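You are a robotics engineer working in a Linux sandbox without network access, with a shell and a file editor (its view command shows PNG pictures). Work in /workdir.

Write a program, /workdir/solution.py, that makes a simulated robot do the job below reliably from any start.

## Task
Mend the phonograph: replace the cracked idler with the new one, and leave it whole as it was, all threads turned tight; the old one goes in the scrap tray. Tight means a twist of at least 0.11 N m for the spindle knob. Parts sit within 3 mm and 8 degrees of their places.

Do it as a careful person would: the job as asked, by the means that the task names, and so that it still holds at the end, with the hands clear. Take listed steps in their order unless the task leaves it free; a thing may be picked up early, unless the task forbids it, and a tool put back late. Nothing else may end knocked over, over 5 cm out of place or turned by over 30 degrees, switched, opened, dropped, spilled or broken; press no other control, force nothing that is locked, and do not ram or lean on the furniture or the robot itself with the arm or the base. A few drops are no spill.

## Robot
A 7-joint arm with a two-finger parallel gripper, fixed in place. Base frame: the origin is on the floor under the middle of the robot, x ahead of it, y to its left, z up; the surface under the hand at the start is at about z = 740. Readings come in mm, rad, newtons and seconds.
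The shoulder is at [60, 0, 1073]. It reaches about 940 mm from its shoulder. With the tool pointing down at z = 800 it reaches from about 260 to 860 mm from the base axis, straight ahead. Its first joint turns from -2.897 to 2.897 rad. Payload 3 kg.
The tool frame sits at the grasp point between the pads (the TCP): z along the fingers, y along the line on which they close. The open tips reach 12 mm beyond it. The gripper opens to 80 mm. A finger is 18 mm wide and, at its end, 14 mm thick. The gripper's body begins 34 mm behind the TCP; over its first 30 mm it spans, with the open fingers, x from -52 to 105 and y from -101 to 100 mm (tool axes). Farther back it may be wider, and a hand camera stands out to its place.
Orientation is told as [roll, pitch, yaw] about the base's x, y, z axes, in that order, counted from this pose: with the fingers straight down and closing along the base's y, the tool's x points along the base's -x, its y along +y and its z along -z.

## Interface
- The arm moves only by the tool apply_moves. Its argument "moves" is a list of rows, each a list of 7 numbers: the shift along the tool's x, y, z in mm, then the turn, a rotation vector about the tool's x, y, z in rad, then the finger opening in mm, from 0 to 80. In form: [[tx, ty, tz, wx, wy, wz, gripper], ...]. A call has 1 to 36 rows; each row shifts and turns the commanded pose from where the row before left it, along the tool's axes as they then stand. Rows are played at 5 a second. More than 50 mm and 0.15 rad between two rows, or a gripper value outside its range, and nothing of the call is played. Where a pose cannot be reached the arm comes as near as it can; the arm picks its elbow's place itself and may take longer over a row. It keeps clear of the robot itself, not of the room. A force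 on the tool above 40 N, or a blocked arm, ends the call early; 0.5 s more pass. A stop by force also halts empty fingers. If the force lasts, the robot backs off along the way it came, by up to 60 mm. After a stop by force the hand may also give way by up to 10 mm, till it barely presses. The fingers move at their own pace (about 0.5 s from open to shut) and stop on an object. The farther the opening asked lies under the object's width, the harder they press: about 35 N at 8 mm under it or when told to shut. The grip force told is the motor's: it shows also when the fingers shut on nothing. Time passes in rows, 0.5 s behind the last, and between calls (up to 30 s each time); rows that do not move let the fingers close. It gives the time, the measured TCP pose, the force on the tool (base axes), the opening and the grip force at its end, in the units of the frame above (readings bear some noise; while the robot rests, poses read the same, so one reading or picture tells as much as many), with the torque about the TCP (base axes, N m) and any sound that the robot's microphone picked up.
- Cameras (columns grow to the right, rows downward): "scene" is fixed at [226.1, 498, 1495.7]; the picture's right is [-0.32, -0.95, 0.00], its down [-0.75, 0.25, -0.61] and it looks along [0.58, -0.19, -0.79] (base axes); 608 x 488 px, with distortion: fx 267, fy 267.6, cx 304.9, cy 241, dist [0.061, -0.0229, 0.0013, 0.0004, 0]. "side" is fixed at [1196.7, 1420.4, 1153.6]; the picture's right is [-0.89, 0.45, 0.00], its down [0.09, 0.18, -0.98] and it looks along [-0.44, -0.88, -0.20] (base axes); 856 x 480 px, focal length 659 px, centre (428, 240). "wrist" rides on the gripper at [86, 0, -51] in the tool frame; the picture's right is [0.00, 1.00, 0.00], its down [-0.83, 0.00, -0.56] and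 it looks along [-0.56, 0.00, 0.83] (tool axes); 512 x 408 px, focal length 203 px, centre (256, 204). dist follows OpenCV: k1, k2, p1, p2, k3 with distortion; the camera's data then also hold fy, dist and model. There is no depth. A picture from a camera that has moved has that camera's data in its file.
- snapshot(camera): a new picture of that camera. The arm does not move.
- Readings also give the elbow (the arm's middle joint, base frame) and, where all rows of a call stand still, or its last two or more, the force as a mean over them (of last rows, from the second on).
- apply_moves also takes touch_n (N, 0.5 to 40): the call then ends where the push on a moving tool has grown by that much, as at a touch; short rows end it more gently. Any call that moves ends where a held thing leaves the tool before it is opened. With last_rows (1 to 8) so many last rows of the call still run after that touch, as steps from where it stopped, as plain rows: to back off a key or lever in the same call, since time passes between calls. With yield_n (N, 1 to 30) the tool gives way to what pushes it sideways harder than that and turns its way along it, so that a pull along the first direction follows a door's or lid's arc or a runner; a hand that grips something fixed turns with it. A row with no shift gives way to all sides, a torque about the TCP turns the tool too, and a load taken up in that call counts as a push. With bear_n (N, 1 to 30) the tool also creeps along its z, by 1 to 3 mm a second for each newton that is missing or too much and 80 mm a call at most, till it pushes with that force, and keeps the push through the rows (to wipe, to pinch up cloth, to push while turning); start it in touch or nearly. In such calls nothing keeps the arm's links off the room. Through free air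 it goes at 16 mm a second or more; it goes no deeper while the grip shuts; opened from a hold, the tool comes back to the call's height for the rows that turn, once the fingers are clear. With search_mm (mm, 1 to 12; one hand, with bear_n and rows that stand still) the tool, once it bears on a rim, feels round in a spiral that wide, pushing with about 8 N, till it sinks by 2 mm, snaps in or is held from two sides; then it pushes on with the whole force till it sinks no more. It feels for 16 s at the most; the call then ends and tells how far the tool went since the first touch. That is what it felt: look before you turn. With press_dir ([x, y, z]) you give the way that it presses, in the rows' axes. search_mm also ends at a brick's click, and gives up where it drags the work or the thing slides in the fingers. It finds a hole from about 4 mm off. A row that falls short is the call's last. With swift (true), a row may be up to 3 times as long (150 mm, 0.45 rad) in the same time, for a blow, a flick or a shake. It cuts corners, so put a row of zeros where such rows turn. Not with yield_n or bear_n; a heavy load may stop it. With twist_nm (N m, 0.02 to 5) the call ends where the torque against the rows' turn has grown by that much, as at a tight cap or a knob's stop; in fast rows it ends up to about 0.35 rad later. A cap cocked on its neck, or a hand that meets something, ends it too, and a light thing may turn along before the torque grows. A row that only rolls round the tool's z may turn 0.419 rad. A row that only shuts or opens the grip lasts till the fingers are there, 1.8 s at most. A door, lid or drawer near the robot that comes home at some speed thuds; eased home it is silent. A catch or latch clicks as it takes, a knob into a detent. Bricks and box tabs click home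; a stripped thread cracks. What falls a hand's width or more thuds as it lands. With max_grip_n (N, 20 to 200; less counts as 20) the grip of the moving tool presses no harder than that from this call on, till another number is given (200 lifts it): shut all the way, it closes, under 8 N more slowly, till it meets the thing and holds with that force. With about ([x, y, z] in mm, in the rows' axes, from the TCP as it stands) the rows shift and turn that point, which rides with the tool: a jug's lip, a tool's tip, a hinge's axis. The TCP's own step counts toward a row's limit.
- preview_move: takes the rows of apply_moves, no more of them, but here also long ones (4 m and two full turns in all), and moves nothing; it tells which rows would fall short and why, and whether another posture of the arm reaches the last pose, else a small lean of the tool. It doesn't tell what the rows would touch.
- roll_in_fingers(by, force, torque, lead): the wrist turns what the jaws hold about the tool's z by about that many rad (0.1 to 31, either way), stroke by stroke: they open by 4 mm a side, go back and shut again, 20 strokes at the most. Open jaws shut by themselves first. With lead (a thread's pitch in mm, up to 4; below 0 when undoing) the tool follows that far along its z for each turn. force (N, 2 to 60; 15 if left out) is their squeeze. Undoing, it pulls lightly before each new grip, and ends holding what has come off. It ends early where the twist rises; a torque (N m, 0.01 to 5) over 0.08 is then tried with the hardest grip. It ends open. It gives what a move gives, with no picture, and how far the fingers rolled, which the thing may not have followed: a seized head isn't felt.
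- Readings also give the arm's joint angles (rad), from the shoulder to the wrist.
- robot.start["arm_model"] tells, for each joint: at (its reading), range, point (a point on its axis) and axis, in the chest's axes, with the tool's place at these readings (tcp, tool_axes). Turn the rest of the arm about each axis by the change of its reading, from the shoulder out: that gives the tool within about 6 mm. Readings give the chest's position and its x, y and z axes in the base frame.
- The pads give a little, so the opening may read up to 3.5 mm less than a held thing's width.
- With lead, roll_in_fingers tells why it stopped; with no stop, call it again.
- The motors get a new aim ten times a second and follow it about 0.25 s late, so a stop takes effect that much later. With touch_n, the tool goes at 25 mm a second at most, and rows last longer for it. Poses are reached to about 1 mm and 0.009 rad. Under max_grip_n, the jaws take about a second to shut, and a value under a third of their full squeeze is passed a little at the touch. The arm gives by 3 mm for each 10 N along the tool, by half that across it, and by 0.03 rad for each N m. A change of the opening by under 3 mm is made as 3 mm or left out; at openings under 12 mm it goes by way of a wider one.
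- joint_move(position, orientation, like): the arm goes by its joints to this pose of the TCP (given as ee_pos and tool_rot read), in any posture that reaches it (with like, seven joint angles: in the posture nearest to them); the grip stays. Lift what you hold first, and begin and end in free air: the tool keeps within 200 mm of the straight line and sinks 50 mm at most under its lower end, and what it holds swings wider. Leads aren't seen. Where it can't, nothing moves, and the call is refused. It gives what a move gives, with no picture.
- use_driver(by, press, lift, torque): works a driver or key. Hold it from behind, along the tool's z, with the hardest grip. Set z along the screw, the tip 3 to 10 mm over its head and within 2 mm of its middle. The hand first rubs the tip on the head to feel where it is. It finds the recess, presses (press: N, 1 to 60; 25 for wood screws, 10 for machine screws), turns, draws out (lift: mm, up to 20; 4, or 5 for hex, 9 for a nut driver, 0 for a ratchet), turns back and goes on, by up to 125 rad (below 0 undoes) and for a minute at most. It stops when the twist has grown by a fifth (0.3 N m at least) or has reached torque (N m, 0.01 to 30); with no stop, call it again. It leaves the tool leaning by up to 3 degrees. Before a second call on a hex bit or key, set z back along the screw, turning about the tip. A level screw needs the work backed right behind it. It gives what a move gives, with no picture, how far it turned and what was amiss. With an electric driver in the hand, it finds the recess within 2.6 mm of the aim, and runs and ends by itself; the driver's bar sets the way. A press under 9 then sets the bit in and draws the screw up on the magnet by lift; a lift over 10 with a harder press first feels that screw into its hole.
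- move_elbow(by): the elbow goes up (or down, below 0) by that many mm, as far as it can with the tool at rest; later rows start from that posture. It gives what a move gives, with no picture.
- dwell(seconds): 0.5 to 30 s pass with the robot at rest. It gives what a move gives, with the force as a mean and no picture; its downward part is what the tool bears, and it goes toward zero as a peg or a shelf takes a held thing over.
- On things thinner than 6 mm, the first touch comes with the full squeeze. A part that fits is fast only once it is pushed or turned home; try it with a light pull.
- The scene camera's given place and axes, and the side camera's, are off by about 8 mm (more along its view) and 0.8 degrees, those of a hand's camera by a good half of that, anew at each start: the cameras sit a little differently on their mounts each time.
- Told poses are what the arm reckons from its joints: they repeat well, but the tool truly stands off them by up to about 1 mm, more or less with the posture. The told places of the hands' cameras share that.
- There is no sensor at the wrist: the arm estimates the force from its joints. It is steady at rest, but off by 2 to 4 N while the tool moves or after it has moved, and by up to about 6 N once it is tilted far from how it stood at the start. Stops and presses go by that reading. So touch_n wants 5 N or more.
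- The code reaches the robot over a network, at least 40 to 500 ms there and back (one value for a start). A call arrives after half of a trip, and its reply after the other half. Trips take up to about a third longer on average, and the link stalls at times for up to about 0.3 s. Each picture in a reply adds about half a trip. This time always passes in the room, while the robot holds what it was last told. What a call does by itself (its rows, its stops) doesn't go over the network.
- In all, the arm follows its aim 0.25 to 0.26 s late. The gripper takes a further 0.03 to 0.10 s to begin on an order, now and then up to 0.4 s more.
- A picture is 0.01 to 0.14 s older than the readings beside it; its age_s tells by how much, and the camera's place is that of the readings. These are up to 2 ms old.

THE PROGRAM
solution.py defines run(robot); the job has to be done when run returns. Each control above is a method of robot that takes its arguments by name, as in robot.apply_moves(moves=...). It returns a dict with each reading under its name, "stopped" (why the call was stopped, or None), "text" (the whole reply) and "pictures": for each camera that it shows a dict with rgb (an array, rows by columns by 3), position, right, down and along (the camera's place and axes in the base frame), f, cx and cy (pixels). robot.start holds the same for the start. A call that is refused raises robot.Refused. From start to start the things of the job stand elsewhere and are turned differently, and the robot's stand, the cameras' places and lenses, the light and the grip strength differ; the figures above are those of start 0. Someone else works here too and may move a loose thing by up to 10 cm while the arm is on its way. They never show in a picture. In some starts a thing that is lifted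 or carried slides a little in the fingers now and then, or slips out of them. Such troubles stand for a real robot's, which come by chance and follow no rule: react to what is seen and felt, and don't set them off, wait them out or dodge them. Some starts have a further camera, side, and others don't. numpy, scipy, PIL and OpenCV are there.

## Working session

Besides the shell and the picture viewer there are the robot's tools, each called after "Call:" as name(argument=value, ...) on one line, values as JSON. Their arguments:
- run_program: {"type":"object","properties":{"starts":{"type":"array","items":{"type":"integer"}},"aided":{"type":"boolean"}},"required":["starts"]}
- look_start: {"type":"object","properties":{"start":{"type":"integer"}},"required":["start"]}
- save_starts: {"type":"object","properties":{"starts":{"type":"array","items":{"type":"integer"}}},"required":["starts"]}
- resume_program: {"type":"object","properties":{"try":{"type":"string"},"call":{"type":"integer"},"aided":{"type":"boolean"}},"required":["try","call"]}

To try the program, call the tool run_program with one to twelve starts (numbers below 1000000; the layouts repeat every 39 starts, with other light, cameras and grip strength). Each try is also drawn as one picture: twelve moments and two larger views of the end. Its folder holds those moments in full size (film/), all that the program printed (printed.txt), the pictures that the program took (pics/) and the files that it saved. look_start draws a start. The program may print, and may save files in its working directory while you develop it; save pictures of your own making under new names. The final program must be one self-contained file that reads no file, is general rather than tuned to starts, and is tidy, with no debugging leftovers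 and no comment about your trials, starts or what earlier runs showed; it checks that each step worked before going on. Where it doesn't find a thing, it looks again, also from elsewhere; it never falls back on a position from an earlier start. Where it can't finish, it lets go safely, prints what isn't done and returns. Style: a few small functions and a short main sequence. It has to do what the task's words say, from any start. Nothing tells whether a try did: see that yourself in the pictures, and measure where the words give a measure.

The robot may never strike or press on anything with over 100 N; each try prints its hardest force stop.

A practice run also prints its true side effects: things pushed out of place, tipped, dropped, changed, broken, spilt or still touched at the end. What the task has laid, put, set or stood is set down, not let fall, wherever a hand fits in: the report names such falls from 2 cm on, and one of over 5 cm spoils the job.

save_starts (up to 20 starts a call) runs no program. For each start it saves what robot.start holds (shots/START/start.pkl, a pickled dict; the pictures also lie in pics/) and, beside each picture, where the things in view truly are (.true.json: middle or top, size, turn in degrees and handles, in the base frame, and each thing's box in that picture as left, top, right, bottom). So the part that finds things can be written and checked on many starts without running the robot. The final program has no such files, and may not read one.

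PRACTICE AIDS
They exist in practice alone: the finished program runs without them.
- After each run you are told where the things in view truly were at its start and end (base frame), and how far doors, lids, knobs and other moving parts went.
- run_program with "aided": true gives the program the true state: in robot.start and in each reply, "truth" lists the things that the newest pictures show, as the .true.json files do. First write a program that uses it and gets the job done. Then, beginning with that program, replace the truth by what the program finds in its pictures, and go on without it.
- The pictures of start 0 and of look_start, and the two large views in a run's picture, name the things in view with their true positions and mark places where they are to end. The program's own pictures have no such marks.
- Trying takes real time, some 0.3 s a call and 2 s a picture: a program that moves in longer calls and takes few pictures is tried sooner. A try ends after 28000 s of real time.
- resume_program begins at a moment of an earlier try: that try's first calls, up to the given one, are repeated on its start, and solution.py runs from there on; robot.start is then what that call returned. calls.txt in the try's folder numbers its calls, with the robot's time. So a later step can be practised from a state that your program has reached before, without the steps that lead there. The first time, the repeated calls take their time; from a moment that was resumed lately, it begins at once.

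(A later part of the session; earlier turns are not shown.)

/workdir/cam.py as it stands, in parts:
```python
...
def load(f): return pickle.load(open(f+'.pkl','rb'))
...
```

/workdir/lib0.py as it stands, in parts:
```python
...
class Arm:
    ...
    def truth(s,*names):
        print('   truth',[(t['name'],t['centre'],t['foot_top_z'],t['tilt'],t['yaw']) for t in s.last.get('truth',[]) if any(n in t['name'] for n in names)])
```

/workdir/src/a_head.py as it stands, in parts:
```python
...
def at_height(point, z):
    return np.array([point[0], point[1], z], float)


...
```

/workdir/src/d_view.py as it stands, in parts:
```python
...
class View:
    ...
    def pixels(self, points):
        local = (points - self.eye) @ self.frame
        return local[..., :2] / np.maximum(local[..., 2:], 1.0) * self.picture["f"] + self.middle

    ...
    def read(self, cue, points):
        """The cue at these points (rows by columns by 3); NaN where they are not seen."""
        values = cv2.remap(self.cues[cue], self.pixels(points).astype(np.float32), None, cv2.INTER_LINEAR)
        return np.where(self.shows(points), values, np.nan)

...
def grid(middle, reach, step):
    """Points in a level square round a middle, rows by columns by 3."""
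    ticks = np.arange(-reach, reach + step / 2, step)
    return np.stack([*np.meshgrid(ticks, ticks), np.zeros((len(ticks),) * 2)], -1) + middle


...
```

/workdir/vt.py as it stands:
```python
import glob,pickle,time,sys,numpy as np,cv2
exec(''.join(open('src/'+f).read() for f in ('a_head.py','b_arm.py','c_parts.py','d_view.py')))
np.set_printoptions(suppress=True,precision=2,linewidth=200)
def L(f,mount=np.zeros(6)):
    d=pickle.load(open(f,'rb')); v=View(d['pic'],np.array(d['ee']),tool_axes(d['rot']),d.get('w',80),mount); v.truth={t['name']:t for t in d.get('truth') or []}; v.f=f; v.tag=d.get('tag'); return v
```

```bash
cd /workdir; for r in 005 006 012 013 014 015 016; do echo "== $r"; sed -n '/^def run/,$p' runs/${r}_start0/solution.py | cut -c1-200; done | head -150; tail -n 25 runs/016_start0/printed.txt | cut -c1-330
```

```text
== 005
def run(robot):
    a=Arm(robot)
    a.last=robot.dwell(seconds=0.5)
    a.g=18
    a.log('s')
    p=a.p
    a.go(p+[0,0,40],step=10)
    a.go([628,243,900],ori(0))
    a.snap('a0')
    a.go([560,60,900],ori(0))
    a.go([540,90,800],ori(0))
    a.go([540,90,760],ori(0),step=4,touch_n=5)
    print(a.last['text'])
    a.snap('a1')
    a.grip(50,2)
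    a.go([540,90,900],ori(0))
    a.go([628,243,900],ori(0),g=60)
    a.snap('a2')
    a.go([628,243,860],ori(0))
    a.snap('a3')
    a.go([628,243,815],ori(0),step=4,touch_n=5)
    a.go(a.p+[0,0,2],ori(0))
    a.snap('a4')
    a.grip(0,3)
    p=a.p
    a.go(p+[0,0,20],step=4)
    a.go(p+[0,0,80],step=6)
    a.snap('a5'); a.snap('a5s','side')
    a.go([670,10,p[2]+80],ori(0))
    a.go([670,10,810],ori(0))
    a.go([670,10,770],ori(0),step=4,touch_n=6)
    a.grip(70,2)
    a.snap('a6')
    a.go([670,10,900],ori(0))
    a.go([628,260,920],ori(0))
    a.snap('a7')
    a.go([640,280,870],ori(0))
    a.snap('a8')
    a.go([640,280,870],ori(1.57))
    a.snap('a9'); a.snap('a9s','side')
    print(a.last['truth'])
== 006
def run(robot):
    a=Arm(robot)
    a.last=robot.dwell(seconds=0.5); a.sync()
    a.g=18
    a.go(a.c+[0,0,40],step=10)
    a.go([628,243,910],0)
    a.last=robot.move_elbow(by=100); a.log('elbow'); print(a.last['text'])
    a.snap('a0')
    a.go([760,90,900])
    a.go([760,90,785])
    a.go([760,90,760],step=4,touch_n=5)
    print(a.last['text'])
    a.snap('a1')
    a.grip(50)
    a.go([760,90,900])
    a.go([628,243,860],g=60)
    a.snap('a3')
    a.go([628,243,815],step=4,touch_n=5)
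    a.go(a.c+[0,0,3])
    a.snap('a4')
    a.grip(0)
    p=a.c
    a.go(p+[0,0,20],step=5,tail=2)
    a.go(p+[0,0,80],step=10,tail=2)
    a.snap('a5'); a.snap('a5s','side')
    a.go([630,0,p[2]+80])
    a.go([630,0,805])
    a.go([630,0,770],step=4,touch_n=6)
    a.grip(70)
    a.snap('a6')
    a.go([630,0,900])
    a.go([628,260,920])
    a.snap('a7')
    a.go([660,280,870])
    a.snap('a8')
    a.go([660,280,870],1.57)
    a.snap('a9'); a.snap('a9s','side')
    print(a.last['truth'])
== 012
def run(robot):
    a=Arm(robot); a.g=0
    S=np.array([627.3,244.2,0])
    def T():
        r=robot.snapshot(camera='wrist'); print('   truth',[(t['name'][-7:],t['centre'],t['foot_top_z'],t['tilt'],t['yaw']) for t in r['truth'] if 'knob' in t['name'] or 'case' in t['name']])
    a.go(S+868*Z)
    a.spin(3.3)
    a.go(S+845*Z,step=3,touch_n=5); T()
    a.spin(-4.9,bear_n=5); T()
    for i in range(2):
        a.grip(38); T()
        a.spin(4.9)
        a.grip(0); T()
        a.play([[0,0,.08,0,0,.41,0]]*12); a.log('stroke'); T()
== 013
def run(robot):
    a=Arm(robot); a.g=0
    def T():
        r=robot.snapshot(camera='wrist'); print('   truth',[(t['name'][-7:],t['centre'],t['foot_top_z'],t['tilt'],t['yaw']) for t in r['truth'] if 'knob' in t['name'] or 'case' in t['name'] or 'plat' 
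    for i in range(7):
        a.play([[0,0,0,0,0,0,38]]*1+[[0,0,0,0,0,-.41,38]]*12+[[0,0,0,0,0,0,38]]); a.log('back')
        a.grip(0)
        st=a.play([[0,0,.08,0,0,.41,0]]*12,twist_nm=0.2); a.log('stroke'); T()
        if st: break
    print(a.last['text'])
== 014
def run(robot):
    a=Arm(robot); a.g=0
    def T():
        r=robot.snapshot(camera='wrist'); print('   truth',[(t['name'][-7:],t['centre'],t['foot_top_z'],t['tilt'],t['yaw']) for t in r['truth'] if 'knob' in t['name'] or 'case' in t['name'] or 'plat' 
    for i in range(7):
        a.play([[0,0,0,0,0,0,38]]*1+[[0,0,0,0,0,-.41,38]]*12+[[0,0,0,0,0,0,38]]); a.log('back')
        a.grip(0)
        st=a.play([[0,0,.08,0,0,.41,0]]*12,twist_nm=0.4); a.log('stroke'); T()
        if st: break
    print(a.last['text'])
    a.last=robot.dwell(seconds=.5); a.log('dwell')
== 015
def run(robot):
    a=Arm(robot); a.g=0
    def T():
        r=robot.snapshot(camera='wrist'); print('   truth',[(t['name'][-7:],t['centre'],t['foot_top_z'],t['tilt'],t['yaw']) for t in r['truth'] if 'knob' in t['name'] or 'case' in t['name'] or 'plat' 
    for i in range(6):
        a.play([[0,0,-(851-a.p[2]),0,0,0,38]]*1+[[0,0,0,0,0,-.41,38]]*12+[[0,0,0,0,0,0,38]]); a.log('back')
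        a.grip(0)
        st=a.play([[0,0,.04,0,0,.41,0]]*12,twist_nm=0.4); a.log('stroke'); T()
        if st: break
    print(a.last['text'])
    a.last=robot.dwell(seconds=.5); a.log('dwell')
== 016
def run(robot):
    a=Arm(robot); a.g=0
    def T():
        r=robot.snapshot(camera='wrist'); print('   truth',[(t['name'][-7:],t['centre'],t['foot_top_z'],t['tilt'],t['yaw']) for t in r['truth'] if 'knob' in t['name'] or 'case' in t['name'] or 'plat' 
    a.last=robot.roll_in_fingers(by=4,torque=0.2,lead=1.0,force=30); a.log('roll'); T()
    a.grip(0)
    for i in range(8):
        st=a.play([[0,0,0,0,0,.03,0]]*2+[[0,0,0,0,0,0,0]]*2); a.log('step'); T()
        if st: break
roll t 493.9 p [626.8, 243.1, 852.2] r [0.002, -0.004, -0.47] F [-0.54, -0.57, -0.6] M [-0.06, -0.08, -0.24] w 42.1 0.1 q [0.51, -0.11, 0.82] el [ 261  103 1309] ['fingers rolled: 0.035', 'strokes: 2', 'stopped: the twist at the wrist rose to the torque asked for']
   truth [('ph case', [630.0, 283.0, 797.0], [749.0, 846.0], 0, 94.0), ('platter', [628.0, 242.0, 814.0], [793.0, 836.0], 0, 98.0), ('le knob', [628.0, 242.0, 844.0], [836.0, 852.0], 0, 92.0)]
grip t 495.8 p [626.8, 243.2, 852.3] r [0.002, -0.004, -0.47] F [-0.39, -0.56, -0.66] M [-0.08, -0.07, -0.22] w 27.0 35.0 q [0.51, -0.11, 0.82] el [ 261  103 1309] 
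step t 497.3 p [626.8, 243.2, 852.3] r [0.002, -0.005, -0.517] F [-0.79, 1.1, -0.69] M [-0.19, 0.04, 0.38] w 27.0 35.2 q [0.52, -0.12, 0.86] el [ 261  104 1309] 
   truth [('ph case', [630.0, 283.0, 797.0], [749.0, 846.0], 0, 94.0), ('platter', [628.0, 242.0, 814.0], [793.0, 836.0], 0, 98.0), ('le knob', [628.0, 242.0, 844.0], [836.0, 852.0], 0, 90.0)]
step t 499.2 p [626.6, 243.4, 852.3] r [0.0, -0.005, -0.578] F [-1.63, 0.21, -0.73] M [-0.13, -0.22, 0.33] w 27.0 34.9 q [0.54, -0.13, 0.92] el [ 260  106 1309] 
   truth [('ph case', [630.0, 283.0, 797.0], [749.0, 846.0], 0, 94.0), ('platter', [628.0, 242.0, 814.0], [793.0, 836.0], 0, 98.0), ('le knob', [628.0, 242.0, 844.0], [836.0, 852.0], 0, 90.0)]
step t 501.1 p [626.7, 243.3, 852.3] r [-0.002, -0.007, -0.64] F [-1.63, 0.4, -1.21] M [-0.14, -0.07, 0.26] w 27.0 35.0 q [0.55, -0.14, 0.98] el [ 259  107 1309] 
   truth [('ph case', [630.0, 283.0, 797.0], [749.0, 846.0], 0, 94.0), ('platter', [628.0, 242.0, 814.0], [793.0, 836.0], 0, 98.0), ('le knob', [628.0, 242.0, 844.0], [836.0, 852.0], 0, 90.0)]
step t 503.0 p [626.5, 243.5, 852.2] r [0.003, -0.005, -0.698] F [-2.57, 0.58, -1.38] M [-0.16, -0.24, 0.36] w 27.0 34.6 q [0.56, -0.15, 1.03] el [ 259  108 1309] 
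   truth [('ph case', [630.0, 283.0, 797.0], [749.0, 846.0], 0, 94.0), ('platter', [628.0, 242.0, 814.0], [793.0, 836.0], 0, 98.0), ('le knob', [628.0, 242.0, 844.0], [836.0, 853.0], 0, 90.0)]
step t 504.8 p [626.5, 243.5, 852.2] r [0.004, -0.005, -0.765] F [-1.83, -0.24, -1.29] M [-0.27, -0.09, 0.32] w 26.8 35.6 q [0.56, -0.16, 1.09] el [ 258  110 1308] 
   truth [('ph case', [630.0, 283.0, 797.0], [749.0, 846.0], 0, 94.0), ('platter', [628.0, 242.0, 814.0], [793.0, 836.0], 0, 98.0), ('le knob', [628.0, 242.0, 844.0], [836.0, 853.0], 0, 90.0)]
step t 506.6 p [626.5, 243.5, 852.2] r [0.003, -0.004, -0.819] F [-0.89, 0.04, -0.96] M [-0.08, -0.16, 0.33] w 26.7 35.2 q [0.57, -0.17, 1.14] el [ 257  111 1308] 
   truth [('ph case', [630.0, 283.0, 797.0], [749.0, 846.0], 0, 94.0), ('platter', [628.0, 242.0, 814.0], [793.0, 836.0], 0, 98.0), ('le knob', [628.0, 242.0, 844.0], [836.0, 852.0], 0, 90.0)]
step t 508.5 p [626.5, 243.6, 852.2] r [0.002, -0.004, -0.882] F [-0.71, 1.54, -2.17] M [-0.24, 0.01, 0.32] w 26.5 35.0 q [0.59, -0.18, 1.2] el [ 257  113 1308] 
   truth [('ph case', [630.0, 283.0, 797.0], [749.0, 846.0], 0, 94.0), ('platter', [628.0, 242.0, 814.0], [793.0, 836.0], 0, 98.0), ('le knob', [628.0, 242.0, 844.0], [836.0, 852.0], 0, 90.0)]
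step t 510.4 p [626.5, 243.6, 852.3] r [0.0, -0.004, -0.935] F [-4.23, 1.51, -0.99] M [-0.28, 0.09, 0.3] w 26.4 34.4 q [0.6, -0.2, 1.25] el [ 256  114 1308] 
   truth [('ph case', [630.0, 283.0, 797.0], [749.0, 846.0], 0, 94.0), ('platter', [628.0, 242.0, 814.0], [793.0, 836.0], 0, 98.0), ('le knob', [628.0, 242.0, 844.0], [836.0, 852.0], 0, 90.0)]
```

```bash
cd /workdir; sed -n '/^def run/,$p' runs/004_start0/solution.py | cut -c1-160; cut -c1-200 runs/004_start0/printed.txt | grep -v "^ *truth" | tail -n 32 | cut -c1-170; cut -c1-230 runs/012_start0/printed.txt | head -8;  cut -c1-230 runs/015_start0/printed.txt | tail -n 22 | head -8
```

```text
def run(robot):
    a=Arm(robot)
    a.go([560,200,1080],ori(0))
    a.go([628,243,900],ori(0),g=44)
    a.go([628,243,849.5],ori(0),step=10,touch_n=8)
    a.go([628,243,849.5],ori(0))
    a.snap('k0')
    for i in range(3):
        a.last=robot.roll_in_fingers(by=-15,lead=-1.5,force=30)
        print(a.last['text']); a.log('roll')
        a.snap('k1%d'%i)
        if a.last['finger_force']>3: break
strokes: 7
roll t 79.0 p [627.2, 244.5, 855.9] r [-0.004, 0.0, 2.435] F [-1.6, 0.3, -2.5] M [-0.1, -0.09, 0.04] w 42.1 0.0 stop None q [-0.089, 0.574, 0.518, 1.948, -0.417, 0.723, -
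clock: 141.8
ee_pos: [627.6, 244.6, 861.5]
tool_rot: [-0.003, -0.007, -1.925]
wrist_force: [-0.1, 0.8, 0.7]
mean force: [-0.19, 0.74, 0.61]
moment: [-0.16, 0.02, 0.08]
grip_width: 42.0
finger_force: 0.0
joint angles: [-0.374, 0.712, 0.845, 1.913, -0.709, 0.855, -3.506]
elbow: [313.2, -33.1, 1275.9]
chest position: [-0.2, -0.0, 1073.1]
chest axes: [[1.0, 0.0, 0.0], [0.0, 1.0, 0.0], [0.0, 0.0, 1.0]]
fingers rolled: -14.486
strokes: 6
roll t 141.8 p [627.6, 244.6, 861.5] r [-0.003, -0.007, -1.925] F [-0.1, 0.8, 0.7] M [-0.16, 0.02, 0.08] w 42.0 0.0 stop None q [-0.374, 0.712, 0.845, 1.913, -0.709, 0.85
clock: 185.8
ee_pos: [627.4, 244.3, 869.6]
tool_rot: [0.011, -0.014, -1.924]
wrist_force: [-1.3, 0.0, -2.4]
moment: [-0.09, -0.02, -0.06]
grip_width: 26.8
finger_force: 27.1
joint angles: [-0.367, 0.684, 0.841, 1.918, -0.698, 0.859, -3.51]
elbow: [308.2, -29.0, 1283.0]
chest position: [-0.2, -0.0, 1073.1]
chest axes: [[1.0, 0.0, 0.0], [0.0, 1.0, 0.0], [0.0, 0.0, 1.0]]
fingers rolled: -9.425
strokes: 4
stopped: it has come off its thread and is still held
roll t 185.8 p [627.4, 244.3, 869.6] r [0.011, -0.014, -1.924] F [-1.3, 0.0, -2.4] M [-0.09, -0.02, -0.06] w 26.8 27.1 stop it has come off its thread and is still held q
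go [627.3 244.2 868. ] 0.01 t 407.4 p [627.0, 243.5, 868.0] r [-0.002, 0.005, 0.005] F [-0.2, 0.4, -0.3] M [-0.18, 0.01, -0.06] w 27.0 34.6 q [0.44, -0.04, 0.38] el [ 259   91 1315] 
spin 3.30 t 410.2 p [627.3, 243.8, 868.1] r [-0.003, 0.002, -2.981] F [-1.3, 1.0, -1.8] M [-0.37, 0.0, 0.13] w 26.4 33.0 q [-0.13, 0.56, -2.62] el [ 291   14 1304] 
go [627.3 244.2 845. ] 3.30 t 411.8 p [627.5, 244.2, 860.7] r [-0.002, 0.003, -2.981] F [-0.4, 0.8, -0.3] M [-0.29, 0.18, -0.04] w 26.4 33.1 q [-0.13, 0.56, -2.61] el [ 294   14 1300] ['stopped in row 4: TOUCH']
   truth [('ph case', [630.0, 283.0, 797.0], [749.0, 846.0], 0, 94.0), ('le knob', [627.0, 242.0, 854.0], [846.0, 862.0], 0, 116.0)]
spin -4.90 t 416.2 p [626.8, 244.7, 856.7] r [0.002, -0.001, -1.602] F [-3.7, 0.9, 2.8] M [-0.49, 0.06, -0.07] w 26.4 32.7 q [0.72, -0.32, 1.85] el [ 248  129 1307] 
   truth [('ph case', [630.0, 283.0, 797.0], [749.0, 846.0], 0, 94.0), ('le knob', [628.0, 243.0, 850.0], [842.0, 858.0], 0, -165.0)]
grip t 418.6 p [626.8, 244.7, 856.7] r [0.01, 0.0, -1.602] F [0.49, 1.64, -1.85] M [-0.29, 0.22, -0.03] w 38.4 0.0 q [0.72, -0.32, 1.85] el [ 247  129 1308] 
   truth [('ph case', [630.0, 283.0, 797.0], [749.0, 846.0], 0, 94.0), ('le knob', [628.0, 243.0, 850.0], [842.0, 858.0], 0, -165.0)]
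back t 468.1 p [627.1, 243.2, 852.6] r [0.0, 0.0, -3.0] F [0.7, 0.2, 1.1] M [-0.15, 0.07, 0.03] w 38.0 0.0 q [-0.16, 0.59, -2.56] el [ 300    8 1294] 
grip t 469.3 p [627.1, 243.5, 852.7] r [0.002, 0.0, -3.002] F [0.63, 0.55, 1.01] M [-0.27, -0.01, 0.01] w 26.8 34.7 q [-0.15, 0.59, -2.56] el [ 300    9 1294] 
stroke t 473.2 p [626.9, 242.9, 850.7] r [-0.002, -0.003, -1.633] F [0.2, 0.9, -7.3] M [-0.24, -0.02, -0.09] w 26.7 34.6 q [0.72, -0.32, 1.87] el [ 250  130 1304] 
   truth [('ph case', [630.0, 283.0, 797.0], [749.0, 846.0], 0, 94.0), ('platter', [628.0, 243.0, 814.0], [793.0, 836.0], 0, 98.0), ('le knob', [628.0, 242.0, 845.0], [837.0, 853.0], 0, -61.0)]
back t 478.8 p [626.8, 242.9, 853.2] r [0.002, 0.004, -3.0] F [-0.7, 1.6, -0.7] M [-0.29, -0.06, -0.13] w 37.7 0.1 q [-0.15, 0.58, -2.56] el [ 299   10 1295] 
grip t 479.9 p [626.8, 243.5, 853.7] r [0.003, 0.004, -2.999] F [-0.26, 3.18, -0.17] M [-0.38, -0.02, -0.09] w 26.4 34.7 q [-0.15, 0.58, -2.56] el [ 299   10 1295] 
stroke t 482.8 p [626.9, 243.2, 852.2] r [0.002, -0.003, -0.407] F [-1.5, -0.2, -1.9] M [0.05, -0.23, -0.05] w 27.0 35.1 q [0.5, -0.1, 0.76] el [ 262  102 1309] ['stopped in row 10: the torque grew by the amount asked; the command
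   truth [('ph case', [630.0, 283.0, 797.0], [749.0, 846.0], 0, 94.0), ('platter', [628.0, 242.0, 814.0], [793.0, 836.0], 0, 98.0), ('le knob', [628.0, 242.0, 845.0], [836.0, 853.0], 0, 96.0)]
```

```bash
cd /workdir; cat > t5.py <<'E'
exec(open('vt.py').read())
M=pickle.load(open('mounts.pkl','rb'))
I=[];J=[]
for s,(m,c) in M.items():
    fs=sorted(glob.glob(f'runs/017_start{s}/v*.pkl')); v=L(fs[0],m)
    yaw=np.radians(v.truth['phonograph case']['yaw']-90); R=Rotation.from_euler('z',yaw)
    G=grid(np.array([0,40,0.]),170,.67); P=R.apply(G.reshape(-1,3)).reshape(G.shape)+at_height(c,789)
    im=cv2.remap(v.picture['rgb'],v.pixels(P).astype(np.float32),None,cv2.INTER_CUBIC)[:,:,::-1].copy()
    f=lambda x,y:(int((x+170)/.67),int((y+130)/.67))
    cv2.rectangle(im,f(-105,-105),f(115,185),(255,0,255)); cv2.rectangle(im,f(-100,-96),f(101,178),(0,0,255))
    I.append(im)
    G=grid(at_height(c,749),450,5); red,warm,light=[v.read(k,G) for k in('red','warm','light')]
    J.append(np.hstack([np.nan_to_num(x*k+o).clip(0,255).astype(np.uint8) for x,k,o in((red,500,128),(warm,500,128),(light-4,100,100))]))
cv2.imwrite('/tmp/m.png',np.vstack([np.hstack(I[:3]),np.hstack(I[3:])]))
cv2.imwrite('/tmp/m2.png',np.vstack([np.hstack(J[:3]),np.hstack(J[3:])]))
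E
python t5.py
```

```text
(no output)
```

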